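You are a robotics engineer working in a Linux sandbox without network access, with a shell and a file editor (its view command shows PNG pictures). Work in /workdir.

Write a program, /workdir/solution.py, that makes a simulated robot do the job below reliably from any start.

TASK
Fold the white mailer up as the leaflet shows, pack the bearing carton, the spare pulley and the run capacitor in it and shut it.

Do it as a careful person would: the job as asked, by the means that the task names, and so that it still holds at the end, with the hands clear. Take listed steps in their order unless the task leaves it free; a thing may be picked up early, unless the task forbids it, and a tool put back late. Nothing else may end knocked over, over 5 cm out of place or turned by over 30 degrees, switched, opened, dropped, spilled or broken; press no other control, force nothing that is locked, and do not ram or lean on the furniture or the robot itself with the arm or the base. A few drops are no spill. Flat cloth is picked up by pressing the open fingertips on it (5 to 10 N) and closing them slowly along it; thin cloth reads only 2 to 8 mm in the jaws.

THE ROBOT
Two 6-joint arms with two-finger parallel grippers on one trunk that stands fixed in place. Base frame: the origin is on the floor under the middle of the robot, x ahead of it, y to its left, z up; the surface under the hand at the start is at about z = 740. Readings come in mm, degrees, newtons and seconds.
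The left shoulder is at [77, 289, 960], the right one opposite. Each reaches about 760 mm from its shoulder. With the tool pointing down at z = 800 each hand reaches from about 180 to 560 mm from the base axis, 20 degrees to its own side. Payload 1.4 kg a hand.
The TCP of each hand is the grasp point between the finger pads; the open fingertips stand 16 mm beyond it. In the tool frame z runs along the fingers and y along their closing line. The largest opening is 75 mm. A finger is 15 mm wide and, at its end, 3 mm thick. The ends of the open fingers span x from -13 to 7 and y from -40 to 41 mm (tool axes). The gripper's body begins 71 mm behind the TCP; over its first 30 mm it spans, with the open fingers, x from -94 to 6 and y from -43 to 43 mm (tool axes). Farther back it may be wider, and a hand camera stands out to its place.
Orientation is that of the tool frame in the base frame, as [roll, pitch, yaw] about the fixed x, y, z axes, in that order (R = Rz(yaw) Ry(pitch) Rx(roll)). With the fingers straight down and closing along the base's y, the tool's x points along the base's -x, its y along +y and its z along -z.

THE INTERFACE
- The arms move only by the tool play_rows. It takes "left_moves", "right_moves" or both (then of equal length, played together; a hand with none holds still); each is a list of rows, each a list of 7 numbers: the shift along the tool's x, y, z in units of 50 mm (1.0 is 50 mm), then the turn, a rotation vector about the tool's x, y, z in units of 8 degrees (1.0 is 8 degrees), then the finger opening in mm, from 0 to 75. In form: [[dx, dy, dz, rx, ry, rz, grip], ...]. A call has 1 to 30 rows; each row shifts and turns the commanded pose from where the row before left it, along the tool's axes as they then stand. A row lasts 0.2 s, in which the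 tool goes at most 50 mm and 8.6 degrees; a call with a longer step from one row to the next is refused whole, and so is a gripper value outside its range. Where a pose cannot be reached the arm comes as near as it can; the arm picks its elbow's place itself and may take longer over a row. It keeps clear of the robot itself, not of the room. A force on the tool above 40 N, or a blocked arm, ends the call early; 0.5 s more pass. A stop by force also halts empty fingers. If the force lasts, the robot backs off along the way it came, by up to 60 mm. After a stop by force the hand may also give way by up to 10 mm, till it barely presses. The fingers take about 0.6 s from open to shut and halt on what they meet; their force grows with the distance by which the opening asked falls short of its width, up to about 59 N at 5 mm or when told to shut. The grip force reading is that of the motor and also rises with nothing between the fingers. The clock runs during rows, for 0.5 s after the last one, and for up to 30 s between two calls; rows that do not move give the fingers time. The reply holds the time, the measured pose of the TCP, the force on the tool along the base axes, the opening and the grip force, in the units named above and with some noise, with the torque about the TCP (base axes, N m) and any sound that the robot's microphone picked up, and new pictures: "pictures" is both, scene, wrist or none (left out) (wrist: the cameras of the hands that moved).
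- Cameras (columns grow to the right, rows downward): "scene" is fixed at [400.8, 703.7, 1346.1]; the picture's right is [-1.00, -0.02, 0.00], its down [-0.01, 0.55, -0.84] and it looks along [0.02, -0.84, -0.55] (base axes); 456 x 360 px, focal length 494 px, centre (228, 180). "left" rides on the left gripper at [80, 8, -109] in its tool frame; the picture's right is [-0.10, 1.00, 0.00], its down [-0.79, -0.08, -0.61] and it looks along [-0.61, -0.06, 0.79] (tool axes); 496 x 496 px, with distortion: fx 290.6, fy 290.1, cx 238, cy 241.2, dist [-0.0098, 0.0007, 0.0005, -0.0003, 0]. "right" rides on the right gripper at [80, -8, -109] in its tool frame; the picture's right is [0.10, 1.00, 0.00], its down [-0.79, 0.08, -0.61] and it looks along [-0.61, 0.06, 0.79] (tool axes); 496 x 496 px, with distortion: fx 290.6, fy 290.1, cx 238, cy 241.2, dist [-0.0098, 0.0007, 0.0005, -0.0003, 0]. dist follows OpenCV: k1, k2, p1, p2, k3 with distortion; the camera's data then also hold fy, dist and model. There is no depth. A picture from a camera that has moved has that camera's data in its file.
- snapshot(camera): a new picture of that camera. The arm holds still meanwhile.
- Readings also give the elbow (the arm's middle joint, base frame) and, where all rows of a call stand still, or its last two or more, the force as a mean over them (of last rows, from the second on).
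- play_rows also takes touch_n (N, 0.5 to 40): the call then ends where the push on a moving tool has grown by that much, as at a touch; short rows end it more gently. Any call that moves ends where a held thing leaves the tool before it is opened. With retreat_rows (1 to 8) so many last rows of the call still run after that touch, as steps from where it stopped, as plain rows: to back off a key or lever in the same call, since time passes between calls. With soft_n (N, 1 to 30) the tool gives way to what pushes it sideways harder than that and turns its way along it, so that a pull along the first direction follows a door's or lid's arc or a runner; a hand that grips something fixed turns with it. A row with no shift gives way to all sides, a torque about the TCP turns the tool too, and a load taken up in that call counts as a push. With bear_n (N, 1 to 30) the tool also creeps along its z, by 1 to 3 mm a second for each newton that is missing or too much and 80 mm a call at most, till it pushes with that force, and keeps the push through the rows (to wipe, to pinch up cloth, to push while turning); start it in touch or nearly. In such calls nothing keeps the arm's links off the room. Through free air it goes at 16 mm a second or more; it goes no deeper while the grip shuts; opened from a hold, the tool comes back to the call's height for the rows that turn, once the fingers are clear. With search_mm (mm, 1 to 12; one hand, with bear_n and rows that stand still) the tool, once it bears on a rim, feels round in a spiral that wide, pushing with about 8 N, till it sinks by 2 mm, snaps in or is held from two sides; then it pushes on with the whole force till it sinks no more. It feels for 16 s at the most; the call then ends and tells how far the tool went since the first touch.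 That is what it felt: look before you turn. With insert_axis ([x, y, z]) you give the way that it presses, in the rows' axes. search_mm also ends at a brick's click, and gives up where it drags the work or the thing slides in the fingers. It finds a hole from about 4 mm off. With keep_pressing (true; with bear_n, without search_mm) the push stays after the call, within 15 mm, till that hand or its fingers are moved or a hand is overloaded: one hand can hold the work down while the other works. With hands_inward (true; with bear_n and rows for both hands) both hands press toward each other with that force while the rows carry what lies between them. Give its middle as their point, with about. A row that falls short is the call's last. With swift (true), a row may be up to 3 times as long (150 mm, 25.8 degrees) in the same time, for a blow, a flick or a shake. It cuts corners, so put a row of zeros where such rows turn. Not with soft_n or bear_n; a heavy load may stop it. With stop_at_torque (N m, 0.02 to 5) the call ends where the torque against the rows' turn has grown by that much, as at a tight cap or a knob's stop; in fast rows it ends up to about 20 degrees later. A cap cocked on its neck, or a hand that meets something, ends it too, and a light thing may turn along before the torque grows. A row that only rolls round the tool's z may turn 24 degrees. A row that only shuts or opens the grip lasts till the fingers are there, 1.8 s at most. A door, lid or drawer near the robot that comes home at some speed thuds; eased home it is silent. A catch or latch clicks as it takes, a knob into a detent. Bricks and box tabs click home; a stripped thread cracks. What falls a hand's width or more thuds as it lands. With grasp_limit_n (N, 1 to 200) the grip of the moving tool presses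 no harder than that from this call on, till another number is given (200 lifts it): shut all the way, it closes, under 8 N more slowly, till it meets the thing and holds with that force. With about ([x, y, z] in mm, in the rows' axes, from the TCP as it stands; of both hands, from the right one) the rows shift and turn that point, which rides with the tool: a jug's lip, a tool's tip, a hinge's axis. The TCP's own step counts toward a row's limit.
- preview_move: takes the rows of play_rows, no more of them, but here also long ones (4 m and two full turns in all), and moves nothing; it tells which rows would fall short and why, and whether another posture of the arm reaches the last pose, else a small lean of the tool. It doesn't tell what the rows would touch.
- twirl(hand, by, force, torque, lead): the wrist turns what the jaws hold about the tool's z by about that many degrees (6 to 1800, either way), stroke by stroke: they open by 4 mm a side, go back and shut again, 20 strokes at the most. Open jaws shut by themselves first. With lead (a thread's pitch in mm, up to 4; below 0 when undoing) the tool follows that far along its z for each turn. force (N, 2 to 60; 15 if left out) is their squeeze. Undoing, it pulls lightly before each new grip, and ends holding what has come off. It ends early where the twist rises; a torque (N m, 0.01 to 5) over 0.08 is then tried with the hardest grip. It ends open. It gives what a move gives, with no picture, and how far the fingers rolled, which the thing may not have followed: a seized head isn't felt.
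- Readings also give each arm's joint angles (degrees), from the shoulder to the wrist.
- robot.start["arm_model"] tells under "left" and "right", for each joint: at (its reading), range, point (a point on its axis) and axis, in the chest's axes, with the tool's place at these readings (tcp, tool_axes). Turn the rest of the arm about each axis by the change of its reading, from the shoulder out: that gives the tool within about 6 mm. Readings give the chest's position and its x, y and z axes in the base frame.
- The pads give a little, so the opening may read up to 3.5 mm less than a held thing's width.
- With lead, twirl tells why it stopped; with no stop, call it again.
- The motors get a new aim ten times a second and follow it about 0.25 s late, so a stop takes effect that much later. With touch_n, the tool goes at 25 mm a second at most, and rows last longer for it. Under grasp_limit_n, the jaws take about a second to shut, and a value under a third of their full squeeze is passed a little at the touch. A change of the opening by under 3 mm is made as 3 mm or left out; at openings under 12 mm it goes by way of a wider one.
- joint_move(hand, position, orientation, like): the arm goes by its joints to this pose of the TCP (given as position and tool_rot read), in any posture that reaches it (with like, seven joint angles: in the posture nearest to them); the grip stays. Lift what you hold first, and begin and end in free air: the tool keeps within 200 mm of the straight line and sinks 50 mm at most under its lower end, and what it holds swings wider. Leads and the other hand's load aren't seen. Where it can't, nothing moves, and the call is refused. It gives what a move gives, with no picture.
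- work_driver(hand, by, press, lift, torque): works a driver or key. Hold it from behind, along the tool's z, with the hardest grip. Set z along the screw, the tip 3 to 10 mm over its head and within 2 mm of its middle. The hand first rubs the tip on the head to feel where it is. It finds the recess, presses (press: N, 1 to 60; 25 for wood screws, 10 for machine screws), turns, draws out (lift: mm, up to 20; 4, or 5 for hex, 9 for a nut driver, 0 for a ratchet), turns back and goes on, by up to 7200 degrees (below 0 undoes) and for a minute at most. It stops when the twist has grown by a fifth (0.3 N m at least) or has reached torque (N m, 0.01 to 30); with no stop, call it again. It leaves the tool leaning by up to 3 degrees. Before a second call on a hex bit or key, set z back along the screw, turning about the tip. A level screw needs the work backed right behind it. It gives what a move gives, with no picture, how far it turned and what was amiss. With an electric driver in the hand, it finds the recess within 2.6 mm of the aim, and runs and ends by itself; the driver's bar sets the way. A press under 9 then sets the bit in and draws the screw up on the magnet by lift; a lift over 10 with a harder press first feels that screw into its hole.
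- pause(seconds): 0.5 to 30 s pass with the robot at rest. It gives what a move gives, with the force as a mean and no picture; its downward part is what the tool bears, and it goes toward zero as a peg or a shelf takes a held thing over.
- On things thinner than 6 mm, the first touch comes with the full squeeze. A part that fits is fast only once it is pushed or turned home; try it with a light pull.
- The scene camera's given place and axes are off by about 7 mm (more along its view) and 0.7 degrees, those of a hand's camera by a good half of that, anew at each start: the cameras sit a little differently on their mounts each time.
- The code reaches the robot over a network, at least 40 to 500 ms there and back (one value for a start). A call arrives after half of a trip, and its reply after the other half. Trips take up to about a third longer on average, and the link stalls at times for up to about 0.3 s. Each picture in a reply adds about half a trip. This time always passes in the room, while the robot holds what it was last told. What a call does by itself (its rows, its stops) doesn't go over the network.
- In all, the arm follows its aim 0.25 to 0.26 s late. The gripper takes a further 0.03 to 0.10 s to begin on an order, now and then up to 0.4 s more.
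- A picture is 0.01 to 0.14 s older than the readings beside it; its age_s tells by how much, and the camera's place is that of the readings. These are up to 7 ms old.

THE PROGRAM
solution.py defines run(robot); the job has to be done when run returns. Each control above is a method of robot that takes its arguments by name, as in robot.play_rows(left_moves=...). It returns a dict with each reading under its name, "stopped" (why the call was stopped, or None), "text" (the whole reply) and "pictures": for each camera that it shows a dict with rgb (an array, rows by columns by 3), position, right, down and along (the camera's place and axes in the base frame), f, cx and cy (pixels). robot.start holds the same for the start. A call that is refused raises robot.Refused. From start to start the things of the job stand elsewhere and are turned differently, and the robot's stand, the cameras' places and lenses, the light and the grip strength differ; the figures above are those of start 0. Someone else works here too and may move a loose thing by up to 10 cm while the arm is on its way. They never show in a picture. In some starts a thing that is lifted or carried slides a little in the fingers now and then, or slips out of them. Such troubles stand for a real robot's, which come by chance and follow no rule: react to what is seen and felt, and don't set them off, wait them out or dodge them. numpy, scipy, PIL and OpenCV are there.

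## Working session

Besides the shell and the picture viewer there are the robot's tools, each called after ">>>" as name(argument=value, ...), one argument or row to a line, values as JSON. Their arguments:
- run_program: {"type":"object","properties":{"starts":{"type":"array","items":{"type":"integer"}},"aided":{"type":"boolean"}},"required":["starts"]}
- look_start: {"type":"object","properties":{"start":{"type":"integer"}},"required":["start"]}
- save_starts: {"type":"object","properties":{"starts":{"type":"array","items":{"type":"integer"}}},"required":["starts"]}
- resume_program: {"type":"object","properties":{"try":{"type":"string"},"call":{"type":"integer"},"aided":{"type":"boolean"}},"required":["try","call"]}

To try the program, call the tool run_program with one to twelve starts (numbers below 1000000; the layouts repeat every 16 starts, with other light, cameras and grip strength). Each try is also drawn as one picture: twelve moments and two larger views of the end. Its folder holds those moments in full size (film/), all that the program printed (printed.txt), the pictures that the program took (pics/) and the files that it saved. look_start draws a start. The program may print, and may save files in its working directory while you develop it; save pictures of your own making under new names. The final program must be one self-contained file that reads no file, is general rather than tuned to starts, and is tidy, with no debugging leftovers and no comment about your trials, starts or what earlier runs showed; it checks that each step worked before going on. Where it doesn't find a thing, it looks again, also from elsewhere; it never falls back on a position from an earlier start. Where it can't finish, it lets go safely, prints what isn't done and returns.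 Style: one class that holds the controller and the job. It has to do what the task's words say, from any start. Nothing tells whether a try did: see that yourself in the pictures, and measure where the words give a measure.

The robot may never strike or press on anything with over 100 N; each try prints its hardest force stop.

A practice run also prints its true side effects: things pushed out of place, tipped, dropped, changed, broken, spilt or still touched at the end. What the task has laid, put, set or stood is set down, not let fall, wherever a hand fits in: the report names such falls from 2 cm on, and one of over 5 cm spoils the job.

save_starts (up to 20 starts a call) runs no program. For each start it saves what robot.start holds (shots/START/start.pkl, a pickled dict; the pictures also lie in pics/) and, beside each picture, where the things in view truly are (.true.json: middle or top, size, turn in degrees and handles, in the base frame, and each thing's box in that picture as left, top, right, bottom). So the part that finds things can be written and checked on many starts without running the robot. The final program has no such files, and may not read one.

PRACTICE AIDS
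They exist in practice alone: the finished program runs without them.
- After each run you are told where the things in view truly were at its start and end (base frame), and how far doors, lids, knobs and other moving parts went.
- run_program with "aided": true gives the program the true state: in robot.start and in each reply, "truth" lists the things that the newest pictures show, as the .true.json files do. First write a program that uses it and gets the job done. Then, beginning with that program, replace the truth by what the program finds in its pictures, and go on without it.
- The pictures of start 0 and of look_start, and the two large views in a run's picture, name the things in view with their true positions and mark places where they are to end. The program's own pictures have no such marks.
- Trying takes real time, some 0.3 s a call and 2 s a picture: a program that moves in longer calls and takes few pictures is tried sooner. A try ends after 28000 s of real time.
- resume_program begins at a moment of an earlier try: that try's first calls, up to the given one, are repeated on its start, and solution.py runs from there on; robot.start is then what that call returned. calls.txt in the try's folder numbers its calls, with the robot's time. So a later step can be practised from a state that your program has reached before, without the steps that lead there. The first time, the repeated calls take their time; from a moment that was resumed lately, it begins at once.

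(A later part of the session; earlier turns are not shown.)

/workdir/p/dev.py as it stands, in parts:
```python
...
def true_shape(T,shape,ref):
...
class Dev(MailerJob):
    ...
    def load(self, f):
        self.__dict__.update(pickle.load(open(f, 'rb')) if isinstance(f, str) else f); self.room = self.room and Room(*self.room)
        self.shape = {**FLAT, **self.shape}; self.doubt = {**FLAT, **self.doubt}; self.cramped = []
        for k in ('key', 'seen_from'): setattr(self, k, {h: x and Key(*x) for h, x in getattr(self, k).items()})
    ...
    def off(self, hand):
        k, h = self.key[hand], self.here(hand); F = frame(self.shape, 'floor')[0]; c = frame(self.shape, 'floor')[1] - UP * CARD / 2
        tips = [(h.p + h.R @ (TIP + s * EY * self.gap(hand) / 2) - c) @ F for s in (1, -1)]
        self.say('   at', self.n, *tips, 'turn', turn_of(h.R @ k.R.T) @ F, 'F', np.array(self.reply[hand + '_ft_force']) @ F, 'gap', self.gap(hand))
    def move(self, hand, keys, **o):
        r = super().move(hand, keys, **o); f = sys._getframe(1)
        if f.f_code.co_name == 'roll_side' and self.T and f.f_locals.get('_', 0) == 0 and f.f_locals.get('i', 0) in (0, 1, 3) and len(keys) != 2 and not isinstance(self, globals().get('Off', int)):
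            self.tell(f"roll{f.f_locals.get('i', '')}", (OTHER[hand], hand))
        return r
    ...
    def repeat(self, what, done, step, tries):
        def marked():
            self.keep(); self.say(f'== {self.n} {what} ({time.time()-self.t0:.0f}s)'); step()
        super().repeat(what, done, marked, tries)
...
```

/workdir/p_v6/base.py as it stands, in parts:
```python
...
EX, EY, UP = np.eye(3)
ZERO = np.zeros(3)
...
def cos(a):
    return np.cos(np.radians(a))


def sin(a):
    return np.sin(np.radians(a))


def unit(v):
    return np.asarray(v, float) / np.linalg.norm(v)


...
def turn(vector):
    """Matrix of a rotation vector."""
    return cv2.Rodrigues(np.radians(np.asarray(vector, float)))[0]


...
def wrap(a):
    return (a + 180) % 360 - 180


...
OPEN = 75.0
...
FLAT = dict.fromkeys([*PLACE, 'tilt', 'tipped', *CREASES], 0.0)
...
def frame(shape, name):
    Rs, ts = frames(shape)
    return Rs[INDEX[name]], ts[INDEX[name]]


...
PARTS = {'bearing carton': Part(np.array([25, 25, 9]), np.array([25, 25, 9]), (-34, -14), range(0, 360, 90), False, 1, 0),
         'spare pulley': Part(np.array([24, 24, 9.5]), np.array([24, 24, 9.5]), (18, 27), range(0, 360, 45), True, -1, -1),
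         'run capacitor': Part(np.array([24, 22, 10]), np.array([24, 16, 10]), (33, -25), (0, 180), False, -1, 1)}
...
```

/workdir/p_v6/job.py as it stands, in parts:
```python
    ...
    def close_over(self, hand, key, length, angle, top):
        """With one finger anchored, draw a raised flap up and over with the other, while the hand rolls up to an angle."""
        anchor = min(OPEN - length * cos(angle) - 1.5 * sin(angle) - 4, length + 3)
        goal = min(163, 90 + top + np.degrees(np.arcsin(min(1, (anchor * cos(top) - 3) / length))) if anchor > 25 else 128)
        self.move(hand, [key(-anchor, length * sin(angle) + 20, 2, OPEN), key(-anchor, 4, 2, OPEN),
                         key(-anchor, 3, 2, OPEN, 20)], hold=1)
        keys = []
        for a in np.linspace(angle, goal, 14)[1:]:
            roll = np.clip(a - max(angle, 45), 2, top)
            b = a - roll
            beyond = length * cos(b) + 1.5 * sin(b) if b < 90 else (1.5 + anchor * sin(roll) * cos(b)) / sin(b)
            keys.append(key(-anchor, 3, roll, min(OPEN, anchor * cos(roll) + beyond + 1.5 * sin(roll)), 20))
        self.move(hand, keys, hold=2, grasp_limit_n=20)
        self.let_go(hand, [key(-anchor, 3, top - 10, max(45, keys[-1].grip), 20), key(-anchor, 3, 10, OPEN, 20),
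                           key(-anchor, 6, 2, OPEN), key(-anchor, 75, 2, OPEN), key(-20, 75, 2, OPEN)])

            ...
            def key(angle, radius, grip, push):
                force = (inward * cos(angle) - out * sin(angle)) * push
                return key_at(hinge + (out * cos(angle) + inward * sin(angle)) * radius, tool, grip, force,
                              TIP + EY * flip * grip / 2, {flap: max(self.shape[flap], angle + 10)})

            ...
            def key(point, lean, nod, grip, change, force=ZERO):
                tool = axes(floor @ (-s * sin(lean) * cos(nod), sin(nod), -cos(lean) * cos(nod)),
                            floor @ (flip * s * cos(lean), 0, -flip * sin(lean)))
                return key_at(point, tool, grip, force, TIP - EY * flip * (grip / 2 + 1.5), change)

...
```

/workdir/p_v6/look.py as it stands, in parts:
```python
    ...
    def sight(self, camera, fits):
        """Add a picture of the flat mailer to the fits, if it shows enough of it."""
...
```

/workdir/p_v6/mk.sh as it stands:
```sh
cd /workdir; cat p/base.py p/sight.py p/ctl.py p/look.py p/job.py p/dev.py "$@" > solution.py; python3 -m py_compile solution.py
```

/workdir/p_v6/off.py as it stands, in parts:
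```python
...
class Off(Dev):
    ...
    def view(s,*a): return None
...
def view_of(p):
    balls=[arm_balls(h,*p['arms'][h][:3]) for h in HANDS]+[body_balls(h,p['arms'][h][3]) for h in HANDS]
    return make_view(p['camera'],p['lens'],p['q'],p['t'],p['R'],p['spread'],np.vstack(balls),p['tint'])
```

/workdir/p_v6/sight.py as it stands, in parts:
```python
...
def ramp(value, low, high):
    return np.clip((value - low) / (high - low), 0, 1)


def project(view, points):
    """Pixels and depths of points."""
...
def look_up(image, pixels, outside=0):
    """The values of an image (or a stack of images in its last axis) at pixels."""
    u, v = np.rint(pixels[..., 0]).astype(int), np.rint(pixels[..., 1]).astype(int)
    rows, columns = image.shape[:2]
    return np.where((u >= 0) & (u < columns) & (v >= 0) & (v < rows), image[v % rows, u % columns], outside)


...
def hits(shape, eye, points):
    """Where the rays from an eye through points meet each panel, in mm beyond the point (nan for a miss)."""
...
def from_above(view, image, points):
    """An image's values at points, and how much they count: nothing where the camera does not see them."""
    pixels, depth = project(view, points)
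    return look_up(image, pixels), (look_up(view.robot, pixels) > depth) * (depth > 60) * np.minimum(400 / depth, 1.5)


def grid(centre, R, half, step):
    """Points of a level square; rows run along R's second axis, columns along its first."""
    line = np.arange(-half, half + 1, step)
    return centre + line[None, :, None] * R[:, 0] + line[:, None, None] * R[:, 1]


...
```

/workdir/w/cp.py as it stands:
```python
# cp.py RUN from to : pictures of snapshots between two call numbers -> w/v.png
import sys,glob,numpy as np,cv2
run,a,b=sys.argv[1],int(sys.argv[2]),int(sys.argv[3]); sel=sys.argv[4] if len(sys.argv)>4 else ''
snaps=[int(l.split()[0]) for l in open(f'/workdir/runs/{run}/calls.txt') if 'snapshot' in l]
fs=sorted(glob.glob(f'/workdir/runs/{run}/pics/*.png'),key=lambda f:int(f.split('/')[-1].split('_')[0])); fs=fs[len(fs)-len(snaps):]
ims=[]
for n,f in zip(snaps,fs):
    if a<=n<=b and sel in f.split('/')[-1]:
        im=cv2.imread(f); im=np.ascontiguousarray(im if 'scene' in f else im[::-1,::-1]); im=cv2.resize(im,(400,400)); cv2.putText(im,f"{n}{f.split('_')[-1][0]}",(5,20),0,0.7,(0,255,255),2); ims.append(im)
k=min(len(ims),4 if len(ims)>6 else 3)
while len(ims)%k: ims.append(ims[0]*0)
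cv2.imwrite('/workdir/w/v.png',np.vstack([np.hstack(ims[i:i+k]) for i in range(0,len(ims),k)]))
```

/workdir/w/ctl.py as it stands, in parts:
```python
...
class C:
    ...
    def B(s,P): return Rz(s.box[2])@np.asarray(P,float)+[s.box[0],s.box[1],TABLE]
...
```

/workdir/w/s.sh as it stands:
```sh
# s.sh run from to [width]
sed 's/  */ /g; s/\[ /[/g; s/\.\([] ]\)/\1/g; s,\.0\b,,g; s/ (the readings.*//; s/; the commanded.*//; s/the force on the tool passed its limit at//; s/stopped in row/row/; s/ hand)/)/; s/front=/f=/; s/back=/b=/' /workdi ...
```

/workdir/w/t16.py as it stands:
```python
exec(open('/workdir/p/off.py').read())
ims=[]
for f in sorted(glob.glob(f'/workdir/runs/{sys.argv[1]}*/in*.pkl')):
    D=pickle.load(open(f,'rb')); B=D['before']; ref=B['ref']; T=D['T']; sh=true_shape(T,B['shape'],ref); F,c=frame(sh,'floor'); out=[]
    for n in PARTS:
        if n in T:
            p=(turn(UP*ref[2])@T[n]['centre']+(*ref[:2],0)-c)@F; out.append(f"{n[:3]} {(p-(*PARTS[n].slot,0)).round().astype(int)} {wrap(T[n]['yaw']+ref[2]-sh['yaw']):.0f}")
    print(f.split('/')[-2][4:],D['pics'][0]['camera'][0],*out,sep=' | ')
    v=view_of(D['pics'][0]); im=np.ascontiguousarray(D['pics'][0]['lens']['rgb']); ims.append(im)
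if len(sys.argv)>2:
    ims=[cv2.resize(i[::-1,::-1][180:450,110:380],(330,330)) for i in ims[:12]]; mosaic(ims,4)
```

View /workdir/w/v.png

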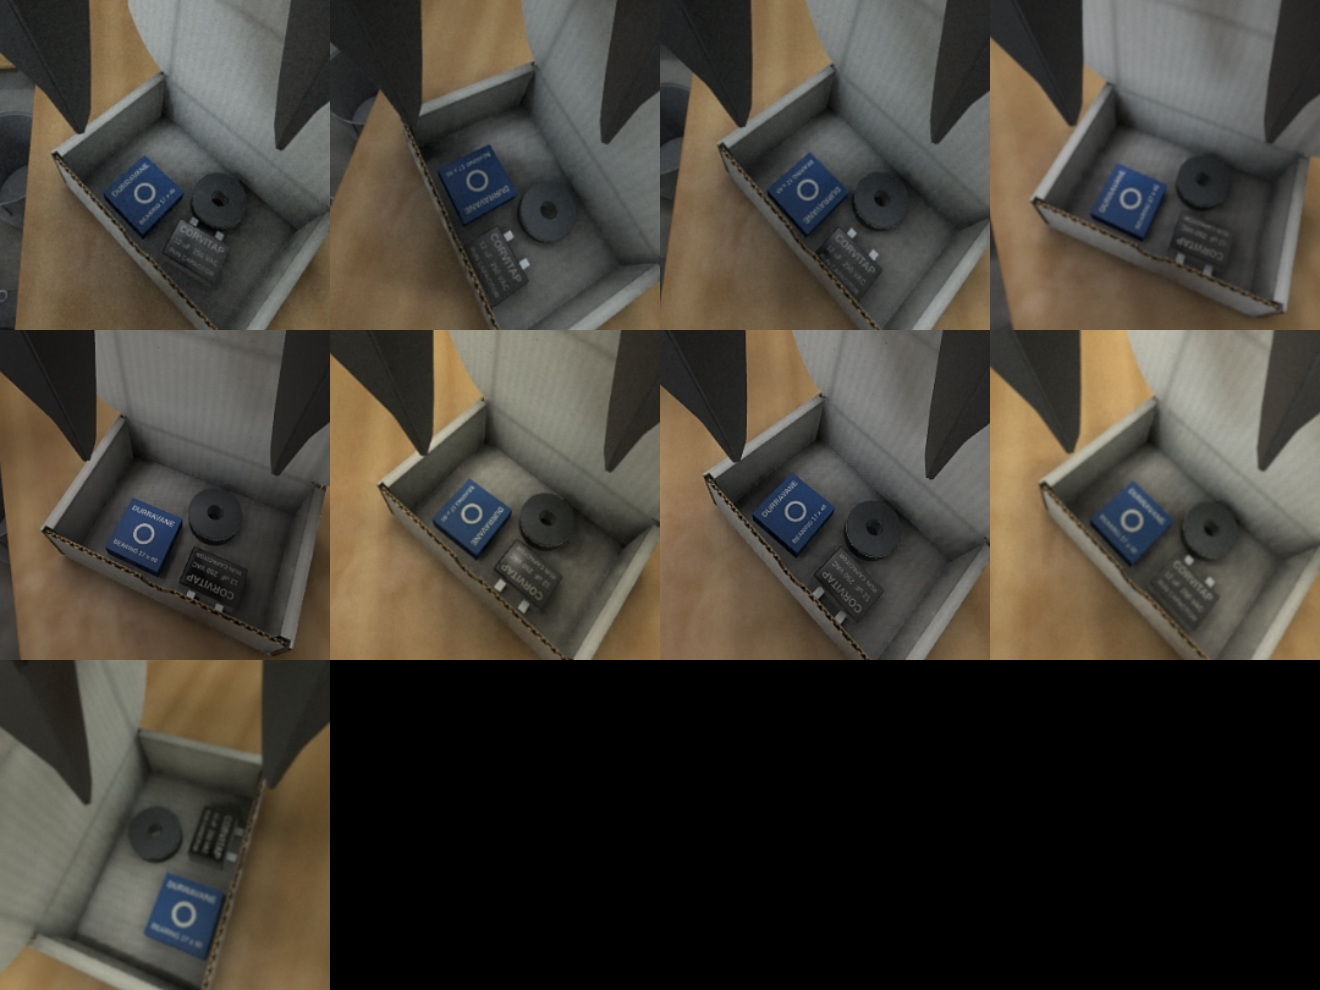

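```bash
cd /workdir && grep -n "^def \|^class " p/sight.py; sed -n '/^def part_mask/,$p' p/sight.py
```

```text
5:def ramp(value, low, high):
9:def project(view, points):
23:def look_up(image, pixels, outside=0):
30:def camera_axes(picture):
35:def make_view(camera, picture, q, t, R, spread, balls, tint):
62:def rim():
80:def carries(name, other):
92:def hits(shape, eye, points):
102:def edges(shape, view):
132:def strength(step, card, wood, faint):
137:def strength_maps(view, slack):
158:def scores(view, e, pixels, slack):
167:def score(views, shape, slack):
171:def search_place(views, shape, reach, twist, step, count=1):
190:def search_crease(views, shape, name, expected, spread):
197:def match(view, e, reach):
216:def levers(shape, view, e):
231:def refine(views, shape, expected, spread, reaches=(8, 5, 3, 3)):
268:def locate(views, expected, spread):
282:def recognise(views, expected, spread, fixed):
300:def sighting(fit):
307:def calibrate(sightings, mounts, scene, shape):
335:def from_above(view, image, points):
341:def grid(centre, R, half, step):
347:def card_mask(view, shape):
357:def find_room(views, shape):
390:def part_mask(view, shape):
399:def part_scores(view, mask, shape, part, centre, yaw, shifts):
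428:def fit_part(views, masks, shape, part, centre):
444:def find_parts(views, shape, room, parts):
def part_mask(view, shape):
    """How much each pixel looks like one of the parts."""
    free, on_card = view.robot > 400, card_mask(view, shape) > 0
    bright = np.percentile(view.red[free], 70)
    card = np.clip(np.median(np.r_[view.red[free & on_card], bright]), bright - 0.4, bright)
    plain = np.where(on_card, ramp(card - view.red, 0.5, 0.75), 1) * (1 - view.wood)
    return np.maximum(plain, ramp(np.where(on_card, card, bright) - view.red, 1.0, 1.3))


def part_scores(view, mask, shape, part, centre, yaw, shifts):
    """At each of some shifts: how well a part's outline and top suit a picture, and how much that counts."""
    model, R = PARTS[part], turn(UP * yaw)

    def circle(count):
        angles = 45 + np.arange(count) * 360 / count
        return np.c_[cos(angles), sin(angles), 0 * angles]

    rim, up = (circle(16) if model.round else circle(4) * 2 ** 0.5) * model.body @ R.T, UP * model.body[2]
    middle, depth = project(view, centre)
    hull = cv2.convexHull(project(view, centre + np.r_[rim + up, rim - up])[0].astype('f4'))[:, 0]
    hull = np.r_[hull, hull[:1]]
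    run = np.r_[0, np.cumsum(np.linalg.norm(np.diff(hull, axis=0), axis=1))]
    border = np.array([np.interp(np.linspace(0, run[-1], 48, endpoint=False), run, line) for line in hull.T]).T
    top = project(view, centre + up + np.r_[circle(4) * 0.08, circle(18) * 0.5, circle(26) * 0.7] * model.body @ R.T)[0]
    pixels = np.r_[np.concatenate([middle + (border - middle) * k for k in (0.86, 0.95, 1.05, 1.14, 1.25, 1.4)]), top]
    rays = np.c_[(pixels - (view.lens['cx'], view.lens['cy'])) / view.lens['f'], np.ones(len(pixels))] @ view.R.T
    ground = view.t + rays * ((centre[2] - view.t[2]) / np.minimum(rays[:, 2:], -1e-3))
    pixels = pixels + (project(view, centre + shifts)[0] - middle)[:, None]
    seen = (look_up(view.robot, pixels) > max(depth, 400)) * ~(hits(shape, view.t, ground) < 0).any(0) * (depth > 60)
    outline = (look_up(mask, pixels[:, :288]) - 0.5) * seen[:, :288] @ np.repeat((.7, .7, -.7, -.7, -.6, -.6), 48) / 96
    red, warmth, solid = (look_up(image, pixels[:, 288:]) for image in (view.red, view.warmth, mask))
    blue = ramp(-warmth, 0.35, 0.7).mean(1)
    bore = ramp(np.median(red[:, 4:], 1) - red[:, :4].mean(1), 0.05, 0.35)
    printed = ramp(np.abs(np.diff(red[:, 4:])).mean(1), 0.05, 0.14)
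    look = (np.minimum(blue * 1.3, 0.8) - 0.35) * model.blue + 0.2 * (printed - bore) * model.printed - ramp(solid.mean(1), 0.7, 0)
    return outline + look, min(1, 350 / depth) * ramp(seen.mean(1), 0.6, 0.95)


def fit_part(views, masks, shape, part, centre):
    """The best pose of a part near a point: its score from 0 to about 1, how well it is in view, its centre and its turn."""
    centre = np.r_[centre[:2], TABLE + PARTS[part].half[2] + CARD * (panel_gaps(shape, centre[None] * (1, 1, 0) + UP * TABLE).min() < 2)]
    yaws = [0] if PARTS[part].round else range(0, 180, 15)
    for reach, step in ((18, 3), (4, 1)):
        shifts, found = grid(ZERO, np.eye(3), reach, step).reshape(-1, 3), []
        for yaw in yaws:
            fits, weights = np.swapaxes([part_scores(*pair, shape, part, centre, yaw, shifts) for pair in zip(views, masks)], 0, 1)
            weights = weights.mean(1, keepdims=True) ** 2
            total = np.sum(fits * weights, 0) / (weights.sum() + 0.01)
            found.append((total.max(), yaw, total.argmax(), np.sqrt(weights.sum())))
        best, yaw, i, weight = max(found)
        centre, yaws = centre + shifts[i], [0] if PARTS[part].round else yaw + np.arange(-9, 10, 3)
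    return best, weight, centre, yaw


def find_parts(views, shape, room, parts):
    """The centres and turns of those of the parts that can be seen on the table."""
    masks, step = [part_mask(view, shape) for view in views], 4
    points = grid(room.origin + UP * 14, room.R, 720, step)
    x, y = np.moveaxis((points - room.origin) @ room.R, 2, 0)[:2]
    votes, weights = 0, 0.2
    for view, mask in zip(views, masks):
        like, weight = from_above(view, mask, points)
        like, inner, outer = like * weight, (9, 9), (21, 21)
        votes = votes + np.maximum(1.2 * cv2.blur(like, inner) - 1.2 * cv2.blur(like, outer), 0)
        weights = weights + cv2.blur(weight, inner)
    votes = votes / np.sqrt(weights) * (x > room.left) * (x < room.right) * (y > room.front) * (y < room.back + 150 * (x < room.board))
    fits = []
    for _ in range(8):
        spot = points.reshape(-1, 3)[votes.argmax()]
        if votes.max() > 0.1:
            fits += [(*fit_part(views, masks, shape, part, spot), part) for part in PARTS]
        votes[np.linalg.norm(points - spot, axis=2) < 42] = 0
    found = {}
    for quality, weight, centre, yaw, part in sorted(fits, key=lambda fit: -fit[0]):
        if quality > 0.88 and weight > 0.25 and part not in found and all(np.linalg.norm(centre - other[0]) > 35 for other in found.values()):
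            found[part] = centre, yaw, quality
    return {part: found[part] for part in parts if part in found}
```

```bash
cd /workdir && sed -n '/^def make_view/,/^def rim/p;/^def from_above/,/^def find_room/p' p/sight.py | head -56; cat > w/t17.py <<'E'
exec(open('/workdir/p/off.py').read())
ims=[]
for f in sorted(glob.glob(f'/workdir/runs/05[78]*/in*.pkl'))[:12]:
    D=pickle.load(open(f,'rb')); B=D['before']; sh={**FLAT,**B['shape']}; F,c=frame(sh,'floor'); v=view_of(D['pics'][0])
    P=grid(c+UP*20,F,95,1)[:,25:-25]; px=project(v,P.reshape(-1,3))[0]
    red=look_up(v.red,px).reshape(P.shape[:2]); w=look_up(v.warmth,px).reshape(P.shape[:2])
    ref=np.percentile(red[20:-20,20:-20],75); wr=np.percentile(w[20:-20,20:-20],75)
    a=np.clip((red-ref+1)*190,0,255).T[::-1]; b=np.clip((w-wr+0.4)*500,0,255).T[::-1]
    ims.append(cv2.resize(np.repeat(np.vstack([a,b])[...,None],3,2).astype('u1'),None,fx=1.15,fy=1.15))
cv2.imwrite('/workdir/w/v.png',np.vstack([np.hstack(ims[:6]),np.hstack(ims[6:12])]))
E
python3 w/t17.py
```

```text
def make_view(camera, picture, q, t, R, spread, balls, tint):
    """A picture with its camera's true pose, sorted into table, card and dark things.

    `spread` is the doubt about that pose (mm, degrees), `balls` the robot, `tint` the colour of the card.
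    """
    view = SimpleNamespace(camera=camera, lens=picture, q=q, t=t, R=R, spread=np.repeat(spread, 3), strengths={})
    log = np.log(cv2.GaussianBlur(picture['rgb'].astype('f4'), (0, 0), 0.7) + 8)
    view.red, view.blue = log[..., 0], log[..., 2]
    view.warmth = cv2.GaussianBlur(view.red - view.blue, (0, 0), 1) - tint
    view.wood = ramp(view.warmth, 0.22, 0.4)
    view.light = ramp(log[..., 1], np.log(58), np.log(80))
    view.card = (1 - view.wood) * view.light * ramp(view.warmth, -0.5, -0.3)
    view.robot = np.full(view.red.shape, 1e4, 'f4')
    local = (balls[:, :3] - t) @ R
    ring = np.c_[cos(np.arange(0, 360, 30)), sin(np.arange(0, 360, 30))]
    for i in np.argsort(-local[:, 2]):
        centre, radius = balls[i, :3], balls[i, 3] + 2 + local[i, 2] / 150
        if local[i, 2] > radius + 10:
            outline = project(view, centre + radius * ring @ axes(centre - t, R[:, 0])[:, :2].T)[0]
            cv2.fillConvexPoly(view.robot, np.clip(outline, -3000, 3000).astype('i4'), float(local[i, 2]))
    if camera in HANDS:
        view.robot[round(picture['cy'] + 0.3 * picture['f']):] = 0
    return view


# ---------------------------------------------------------------- seeing the mailer

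def rim():
def from_above(view, image, points):
    """An image's values at points, and how much they count: nothing where the camera does not see them."""
    pixels, depth = project(view, points)
    return look_up(image, pixels), (look_up(view.robot, pixels) > depth) * (depth > 60) * np.minimum(400 / depth, 1.5)


def grid(centre, R, half, step):
    """Points of a level square; rows run along R's second axis, columns along its first."""
    line = np.arange(-half, half + 1, step)
    return centre + line[None, :, None] * R[:, 0] + line[:, None, None] * R[:, 1]


def card_mask(view, shape):
    mask = np.zeros(view.red.shape, 'u1')
    for R, t, panel in zip(*frames(shape), PANELS.values()):
        cv2.fillConvexPoly(mask, np.clip(project(view, panel.outline @ R[:, :2].T + t)[0], -3000, 3000).astype('i4'), 1)
    return cv2.dilate(mask, np.ones((7, 7)))


Room = namedtuple('Room', 'origin R left right front back board')


def find_room(views, shape):
```

View /workdir/w/v.png

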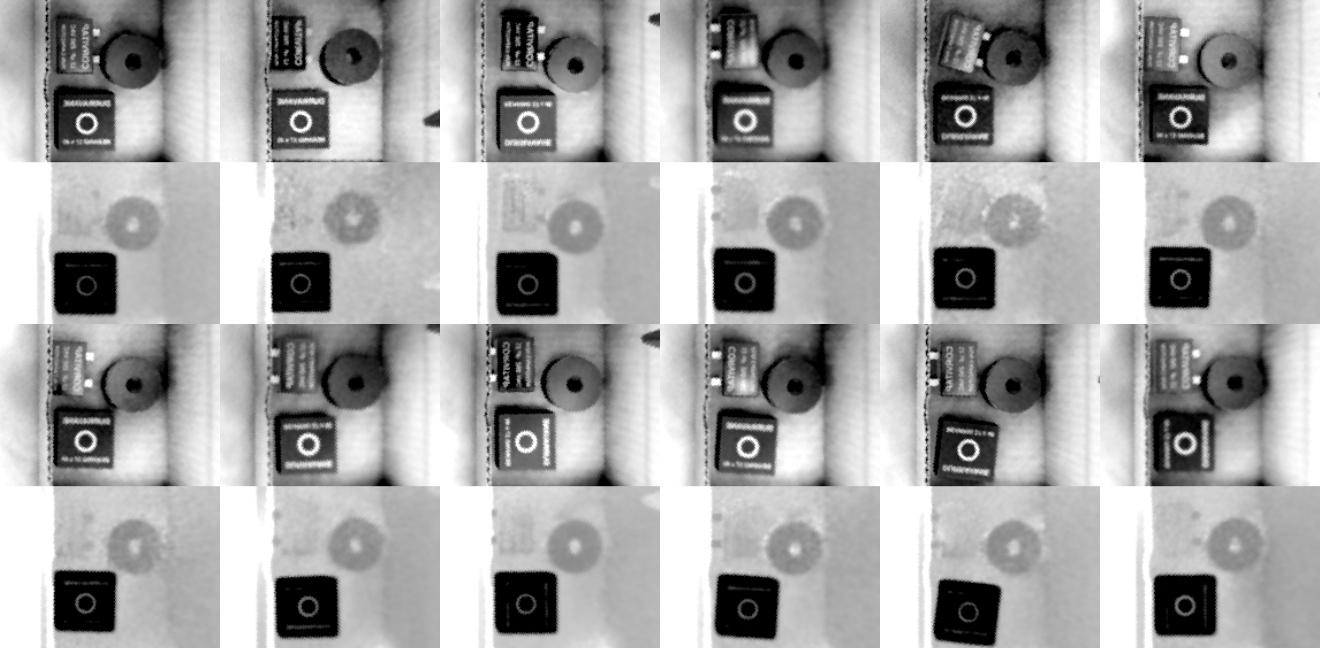

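```bash
cd /workdir && sh w/s.sh 058_start11 175 333 130 | sed 's/lfe=-1. //; s/ rfe=-1.//; s/ f=8.//' | grep -v "plan r sliding"
```

```text
TXT 175 row 2 (right):  40 N
# 179 r 2 [339 -188 -134] lbe=34 rfe=-9 spa:9/0 g[67]
 plan r pinching q27 gap37 (1, 1) [85 0 48]
# 185 r 2 [330 -195 -134] lbe=33 rfe=-9 spa:9/0 
 SLIDE 185 [356 -165 -136]
 plan l sliding q9 gap19 -1 [0 0]
# 190 l 2 [330 -194 -134] lbe=33 spa:9/0 
# 197 l 2 [352 -173 -136] lbe=34 spa:9/0 g[3]
 plan r pinching q24 gap37 (1, 1) [85 0 48]
# 202 r 2 [352 -172 -136] lbe=34 
TXT 204 row 21 (right): the arm was blocked (hand on something outside)
# 208 r 2 [350 -175 -137] lbe=38 
 plan r pinching q24 gap37 (1, 1) [85 0 48]
# 214 r 2 [340 -182 -138] lbe=40 
 plan r pinching q26 gap37 (1, 1) [85 0 48]
TXT 217 row 22 (right): the arm was blocked (hand on something outside)
# 222 r 2 [339 -185 -138] lbe=37 
 plan r pinching q25 gap37 (1, 1) [85 0 48]
# 228 r 2 [329 -191 -138] lbe=38 
 SLIDE 228 [356 -165 -136]
 plan l sliding q7 gap15 -1 [0 0]
# 232 l 2 [329 -191 -138] lbe=38 
# 239 l 2 [353 -172 -136] lbe=38 g[3]
 plan r pinching q23 gap37 (1, 1) [85 0 48]
# 244 r 2 [353 -172 -136] lbe=38 
# 249 r 2 [346 -178 -137] lbe=44 
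 plan r pinching q26 gap37 (1, 1) [85 0 48]
# 255 r 2 [336 -185 -139] lbe=40 
 plan r pinching q23 gap37 (1, 1) [85 0 48]
# 261 r 2 [326 -192 -139] lbe=41 
 SLIDE 261 [356 -165 -136]
 plan l sliding q8 gap17 -1 [-6 0]
# 266 l 2 [326 -192 -139] lbe=41 bea:3/-11 
# 273 l 2 [353 -176 -137] lbe=41 g[3]
 plan r pinching q24 gap37 (1, 1) [85 0 48]
# 278 r 2 [353 -176 -137] lbe=41 
# 283 r 2 [340 -186 -138] lbe=41 
 plan r pinching q26 gap37 (1, 1) [85 0 48]
# 289 r 2 [327 -196 -139] lbe=41 
 SLIDE 289 [364 -165 -140]
 plan l sliding q7 gap16 -1 [0 0]
# 294 l 2 [327 -196 -139] lbe=41 
# 301 l 2 [361 -171 -140] lbe=41 g[2]
 plan r pinching q22 gap32 (1, 1) [85 0 48]
# 306 r 2 [361 -171 -140] lbe=41 
TXT 308 row 22 (right): the arm was blocked (hand on something outside)
# 313 r 2 [361 -172 -140] lbe=41 
 plan r pinching q22 gap33 (1, 1) [85 0 48]
TXT 316 row 22 (right): the arm was blocked (hand on something outside)
# 321 r 2 [360 -173 -140] lbe=41 
 plan r pinching q23 gap33 (1, 1) [85 0 48]
# 327 r 2 [358 -174 -141] lbe=54 
 plan r pinching q23 gap35 (1, 1) [85 0 48]
# 333 r 2 [358 -175 -141] lbe=78 
 plan r pinching q24 gap30 (1, 1) [85 0 48]
```

```bash
cd /workdir
python3 - <<'E'
s=open('p/job.py').read()
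old=s[s.index("        keys = []\n        for a in np.linspace(angle, goal, 14)[1:]:"):s.index("        self.move(hand, keys, hold=2, grasp_limit_n=20)")]
new="""        rolls, keys = np.linspace(2, top, 9), []
        bends = np.minimum(asin(sin(angle) + anchor / length * sin(rolls)), max(angle, 65))
        for roll, b in (*zip(rolls, bends), *((top, b) for b in np.linspace(bends[-1], goal - top, 7)[1:])):
            beyond = length * cos(b) + 1.5 * sin(b) if b < 90 else (1.5 + anchor * sin(roll) * cos(b)) / sin(b)
            keys.append(key(-anchor, 3, roll, min(OPEN, anchor * cos(roll) + beyond + 1.5 * sin(roll)), 20))
"""
s=s.replace(old,new)
s=s.replace("""        \"\"\"With one finger anchored, draw a raised flap up and over with the other, while the hand rolls up to an angle.\"\"\"
""","""        \"\"\"With one finger anchored, draw a raised flap up and over with the other, while the hand rolls up to an angle.

        The flap's edge sticks on the pad until it meets it steeply, so at first the hand rolls along with it.
        \"\"\"
""")
s=s.replace("90 + top + np.degrees(np.arcsin(min(1, (anchor * cos(top) - 3) / length))) if anchor > 25 else 128)","90 + top + asin((anchor * cos(top) - 3) / length) if anchor > 25 else 128)")
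open('p/job.py','w').write(s)
s=open('p/base.py').read()
s=s.replace("""def unit(v):""","""def asin(value):
    return np.degrees(np.arcsin(np.clip(value, -1, 1)))


def unit(v):""")
open('p/base.py','w').write(s)
s=open('p/sight.py').read()
s+='''

def parts_inside(view, shape):
    """Where in the folded mailer the parts lie.  In its shade, colour tells the carton and the pulley, print the capacitor."""
    floor, middle = frame(shape, 'floor')
    points = grid(middle + 20 * UP, floor, 84, 1)
    x, y = np.moveaxis((points - middle) @ floor, 2, 0)[:2]
    (red, weight), (warmth, _) = (from_above(view, image, points) for image in (view.red, view.warmth))
    hidden = (hits(shape, view.t, points.reshape(-1, 3)) < 0).any(0).reshape(x.shape)
    free = cv2.erode(((weight > 0) & ~hidden & (np.abs(y) < 57)).astype('f4'), np.ones((7, 7)))
    found = {}
    if free.sum() < 6000:
        return found
    fine = np.abs(cv2.GaussianBlur(red, (0, 0), 0.6) - cv2.GaussianBlur(red, (0, 0), 1.6))
    cool = np.median(warmth[(free > 0) & (warmth > -0.35)]) - warmth
    plain = np.percentile(cv2.blur(fine, (9, 9))[free > 0], 30)
    for part, look, size in (('bearing carton', ramp(cool, 0.3, 0.6), 51), ('spare pulley', ramp(cool, 0.025, 0.07), 47),
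                             ('run capacitor', ramp(cv2.blur(fine, (5, 5)), 1.5 * plain, 3.5 * plain), 37)):
        disc = cv2.getStructuringElement(cv2.MORPH_ELLIPSE, (size, size)).astype('f4')
        share = cv2.filter2D(look * free, -1, disc / disc.sum(), borderType=cv2.BORDER_CONSTANT)
        best = share > share.max() - 0.03
        if share.max() > 0.5:
            found[part] = np.array([x[best].mean(), y[best].mean(), share.max()])
            free = free * (np.hypot(x - found[part][0], y - found[part][1]) > 29)
            free = free * (cv2.dilate(ramp(cool, 0.3, 0.6).astype('f4'), np.ones((11, 11))) < 0.5)
    return found
'''
open('p/sight.py','w').write(s)
E
sed -n '/^def hits/,/^def edges/p;/^def look_up/,/^def camera_axes/p' p/sight.py
cat > w/t18.py <<'E'
exec(open('/workdir/p/off.py').read())
for f in sorted(glob.glob(f'/workdir/runs/05*/in*.pkl')+glob.glob(f'/workdir/runs/06*/in*.pkl')):
    D=pickle.load(open(f,'rb')); B=D['before']; ref=B['ref']; T=D['T']; sh=true_shape(T,B['shape'],ref); F,c=frame(sh,'floor'); out=[]
    got=parts_inside(view_of(D['pics'][0]),{**FLAT,**B['shape']})
    for n in PARTS:
        p=(turn(UP*ref[2])@T[n]['centre']+(*ref[:2],0)-c)@F if n in T else ZERO
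        out.append(f"{n[:3]} {p[:2].round()} "+(f"{(got[n][:2]-p[:2]).round()} {got[n][2]:.2f}" if n in got else 'NO'))
    print(f.split('/')[-2],*out,round(wrap(T[n]['yaw']+ref[2]-sh['yaw'])),sep=' | ')
E
python3 w/t18.py
```

```text
def look_up(image, pixels, outside=0):
    """The values of an image (or a stack of images in its last axis) at pixels."""
    u, v = np.rint(pixels[..., 0]).astype(int), np.rint(pixels[..., 1]).astype(int)
    rows, columns = image.shape[:2]
    return np.where((u >= 0) & (u < columns) & (v >= 0) & (v < rows), image[v % rows, u % columns], outside)


def camera_axes(picture):
def hits(shape, eye, points):
    """Where the rays from an eye through points meet each panel, in mm beyond the point (nan for a miss)."""
    Rs, ts = frames(shape)
    origin, rays = (eye - ts[:, None]) @ Rs, (points - eye) @ Rs
    share = -origin[..., 2] / np.where(rays[..., 2] == 0, 1e-9, rays[..., 2])
    met = origin[..., :2] + rays[..., :2] * share[..., None]
    inside = (BORDERS[..., :2] @ met.transpose(0, 2, 1) + BORDERS[..., 2:]).max(1) < 0
    return np.where(inside & (share > 0), (share - 1) * np.linalg.norm(points - eye, axis=1), np.nan)


def edges(shape, view):
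057_start0 | bea [-37. -18.] [ 3. -4.] 0.81 | spa [16. 23.] [-0. -2.] 0.89 | run [ 30. -24.] [-3. -6.] 0.98 | 0
057_start12 | bea [-34. -22.] [ 0. -0.] 0.76 | spa [21. 23.] [ 0. -4.] 0.91 | run [ 32. -30.] [-1. -1.] 0.89 | 0
057_start13 | bea [-36. -16.] [ 3. -3.] 0.79 | spa [15. 25.] [-2. -2.] 0.93 | run [ 34. -20.] [-0. -5.] 1.00 | 1
057_start7 | bea [-33. -20.] [ 2. -3.] 0.74 | spa [17. 25.] [-0. -2.] 0.94 | run [ 34. -28.] [11. -2.] 0.94 | 179
058_start10 | bea [-33. -20.] [ 4. -2.] 0.78 | spa [18. 22.] [-0. -2.] 0.81 | run [ 31. -19.] [-3. -8.] 0.77 | 16
058_start17 | bea [-30. -22.] [ 1. -4.] 0.75 | spa [18. 20.] [-1. -3.] 0.92 | run [ 32. -34.] [ 3. -2.] 0.88 | 3
058_start17 | bea [-30. -22.] [1. 0.] 0.77 | spa [18. 20.] [-1.  1.] 0.90 | run [ 32. -34.] [-0.  1.] 0.88 | 3
058_start25 | bea [-36. -17.] [ 3. -3.] 0.74 | spa [18. 25.] [ 0. -2.] 0.92 | run [ 33. -28.] [-2. -1.] 0.97 | -179
058_start3 | bea [-33. -18.] [ 3. -4.] 0.79 | spa [17. 23.] [ 1. -1.] 0.93 | run [ 35. -32.] [-4.  3.] 1.00 | 180
058_start30 | bea [-34. -17.] [ 1. -4.] 0.78 | spa [17. 24.] [-1. -2.] 0.91 | run [ 32. -28.] [ 3. -2.] 0.84 | -179
058_start5 | bea [-39. -18.] [ 1. -2.] 0.81 | spa [18. 21.] [-1. -0.] 0.89 | run [ 33. -30.] [-3. -2.] 0.93 | -180
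058_start6 | bea [-34. -18.] [ 2. -4.] 0.74 | spa [19. 25.] [-1. -2.] 0.93 | run [ 33. -24.] [ 2. -6.] 0.97 | 0
058_start8 | bea [-36. -27.] [-0. -0.] 0.73 | spa [19. 22.] [-0. -0.] 0.92 | run [ 32. -33.] [-0.  3.] 1.00 | 180
```

```bash
cd /workdir && cat > w/t19.py <<'E'
exec(open('/workdir/p/off.py').read())
from collections import Counter
C=Counter()
for f in sorted(glob.glob(f'/workdir/runs/058*/ob*.pkl')):
    D=pickle.load(open(f,'rb')); B=D['before']; ref=B['ref']; T=D['T']
    if len(B['latched'])<2 or D['after']['lid']>5 or D['after']['left wing']>20 or D['after']['right wing']>20: continue
    sh={**FLAT,**D['after']}; F,c=frame(sh,'floor')
    for pic in D['pics']:
        if pic['camera']=='scene': continue
        v=view_of(pic); e=(v.t-c)@F
        if e[2]<2*np.hypot(e[0],e[1]): continue
        got=parts_inside(v,sh)
        for n in PARTS:
            p=(turn(UP*ref[2])@T[n]['centre']+(*ref[:2],0)-c)@F if n in T else None
            ins=p is not None and abs(p[0])<80 and abs(p[1])<55
            r='miss' if ins and n not in got else 'false' if n in got and not ins else 'none' if not ins else 'ok' if np.linalg.norm(got[n][:2]-p[:2])<10 else 'off'
            C[r]+=1
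            if r in('false','off'): print(f[14:],n,r,got[n],e.round())
print(C)
E
python3 w/t19.py
```

```text
058_start17/ob519.pkl run capacitor off [ 31.1 -20.5   0.6] [ 100. -154.  390.]
058_start3/ob409.pkl run capacitor false [-70.1  37.5   0.6] [  76. -169.  394.]
058_start3/ob417.pkl run capacitor false [-69.   37.9   0.6] [  79. -169.  393.]
058_start3/ob422.pkl run capacitor false [-70.   36.8   0.6] [  78. -166.  393.]
058_start30/ob623.pkl run capacitor off [ 27.3 -22.4   0.9] [  97. -166.  391.]
058_start5/ob505.pkl run capacitor off [ 44.5 -27.8   0.7] [ 124. -136.  390.]
058_start6/ob536.pkl run capacitor false [-70.5  37.7   0.6] [ 111. -152.  388.]
058_start6/ob553.pkl run capacitor off [ 47.9 -26.9   0.8] [  88. -107.  333.]
Counter({'none': 32, 'ok': 31, 'off': 4, 'false': 4, 'miss': 1})
```

```bash
cd /workdir && python3 - <<'E'
s=open('p/sight.py').read()
s=s[:s.index("def parts_inside")]+'''def parts_inside(view, shape):
    """Where in the folded mailer the parts lie.  In its shade, colour tells the carton and the pulley, print the capacitor."""
    floor, middle = frame(shape, 'floor')
    points = grid(middle + 20 * UP, floor, 82, 1)
    x, y = np.moveaxis((points - middle) @ floor, 2, 0)[:2]
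    (red, weight), (warmth, _) = (from_above(view, image, points) for image in (view.red, view.warmth))
    hidden = (hits(shape, view.t, points.reshape(-1, 3)) < 0).any(0).reshape(x.shape)
    free = cv2.erode(((weight > 0) & ~hidden & (np.abs(y) < 57)).astype('u1'), np.ones((7, 7))) > 0
    if free.sum() < 6000:
        return {}
    cool = np.percentile(warmth[free], 60) - warmth
    blue = cv2.dilate(ramp(cool, 0.3, 0.6), np.ones((5, 5)))
    fine = cv2.blur(np.abs(cv2.GaussianBlur(red, (0, 0), 0.6) - cv2.GaussianBlur(red, (0, 0), 1.6)), (5, 5))
    found = {}
    for part, look, size in (('bearing carton', blue, 55), ('spare pulley', ramp(cool, 0.025, 0.07), 47),
                             ('run capacitor', ramp(fine / np.percentile(fine[free], 30), 1.7, 3.8), 37)):
        disc = cv2.getStructuringElement(cv2.MORPH_ELLIPSE, (size, size))
        share = cv2.filter2D(look * free, -1, disc / disc.sum(), borderType=cv2.BORDER_CONSTANT)
        best = share > share.max() - 0.03
        if share.max() > 0.66:
            found[part] = x[best].mean(), y[best].mean(), share.max()
            free &= np.hypot(x - found[part][0], y - found[part][1]) > 29
        free &= cv2.dilate(blue, np.ones((7, 7))) < 0.5
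    return found
'''
open('p/sight.py','w').write(s)
E
sed -i 's/(got\[n\]\[:2\]-p\[:2\])/(np.array(got[n][:2])-p[:2])/' w/t18.py; sed -i 's/norm(got\[n\]\[:2\]-p/norm(np.array(got[n][:2])-p/; s/r,got\[n\],/r,np.array(got[n]),/' w/t19.py; python3 w/t18.py; python3 w/t19.py
```

```text
057_start0 | bea [-37. -18.] [ 2. -3.] 1.00 | spa [16. 23.] [-0. -2.] 0.89 | run [ 30. -24.] [-3. -6.] 0.99 | 0
057_start12 | bea [-34. -22.] [1. 1.] 0.94 | spa [21. 23.] [ 0. -4.] 0.91 | run [ 32. -30.] [-1. -1.] 0.90 | 0
057_start13 | bea [-36. -16.] [ 1. -4.] 0.99 | spa [15. 25.] [-2. -2.] 0.93 | run [ 34. -20.] [-0. -5.] 1.00 | 1
057_start7 | bea [-33. -20.] [ 2. -2.] 0.97 | spa [17. 25.] [-0. -2.] 0.94 | run [ 34. -28.] [11. -2.] 0.95 | 179
058_start10 | bea [-33. -20.] [ 2. -2.] 0.99 | spa [18. 22.] [-0. -2.] 0.83 | run [ 31. -19.] [-3. -8.] 0.78 | 16
058_start17 | bea [-30. -22.] [ 1. -4.] 0.98 | spa [18. 20.] [-1. -3.] 0.93 | run [ 32. -34.] [ 2. -2.] 0.89 | 3
058_start17 | bea [-30. -22.] [1. 0.] 0.99 | spa [18. 20.] [-1.  1.] 0.91 | run [ 32. -34.] [-0.  1.] 0.90 | 3
058_start25 | bea [-36. -17.] [ 2. -3.] 0.98 | spa [18. 25.] [ 0. -2.] 0.92 | run [ 33. -28.] [-2. -0.] 0.98 | -179
058_start3 | bea [-33. -18.] [ 3. -2.] 0.99 | spa [17. 23.] [ 1. -1.] 0.93 | run [ 35. -32.] [-4.  4.] 1.00 | 180
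058_start30 | bea [-34. -17.] [ 1. -3.] 0.99 | spa [17. 24.] [-1. -2.] 0.91 | run [ 32. -28.] [ 2. -1.] 0.89 | -179
058_start5 | bea [-39. -18.] [ 0. -2.] 1.00 | spa [18. 21.] [-1. -0.] 0.89 | run [ 33. -30.] [-4. -1.] 0.97 | -180
058_start6 | bea [-34. -18.] [ 2. -3.] 0.98 | spa [19. 25.] [-1. -2.] 0.93 | run [ 33. -24.] [ 2. -6.] 0.98 | 0
058_start8 | bea [-36. -27.] [-0.  1.] 0.97 | spa [19. 22.] [-0. -1.] 0.93 | run [ 32. -33.] [-0.  3.] 1.00 | 180
058_start17/ob519.pkl run capacitor off [ 30.1 -21.9   0.7] [ 100. -154.  390.]
058_start5/ob505.pkl run capacitor off [ 41.5 -27.3   0.8] [ 124. -136.  390.]
058_start6/ob553.pkl run capacitor off [ 47.8 -26.6   0.8] [  88. -107.  333.]
Counter({'none': 36, 'ok': 32, 'off': 3, 'miss': 1})
```

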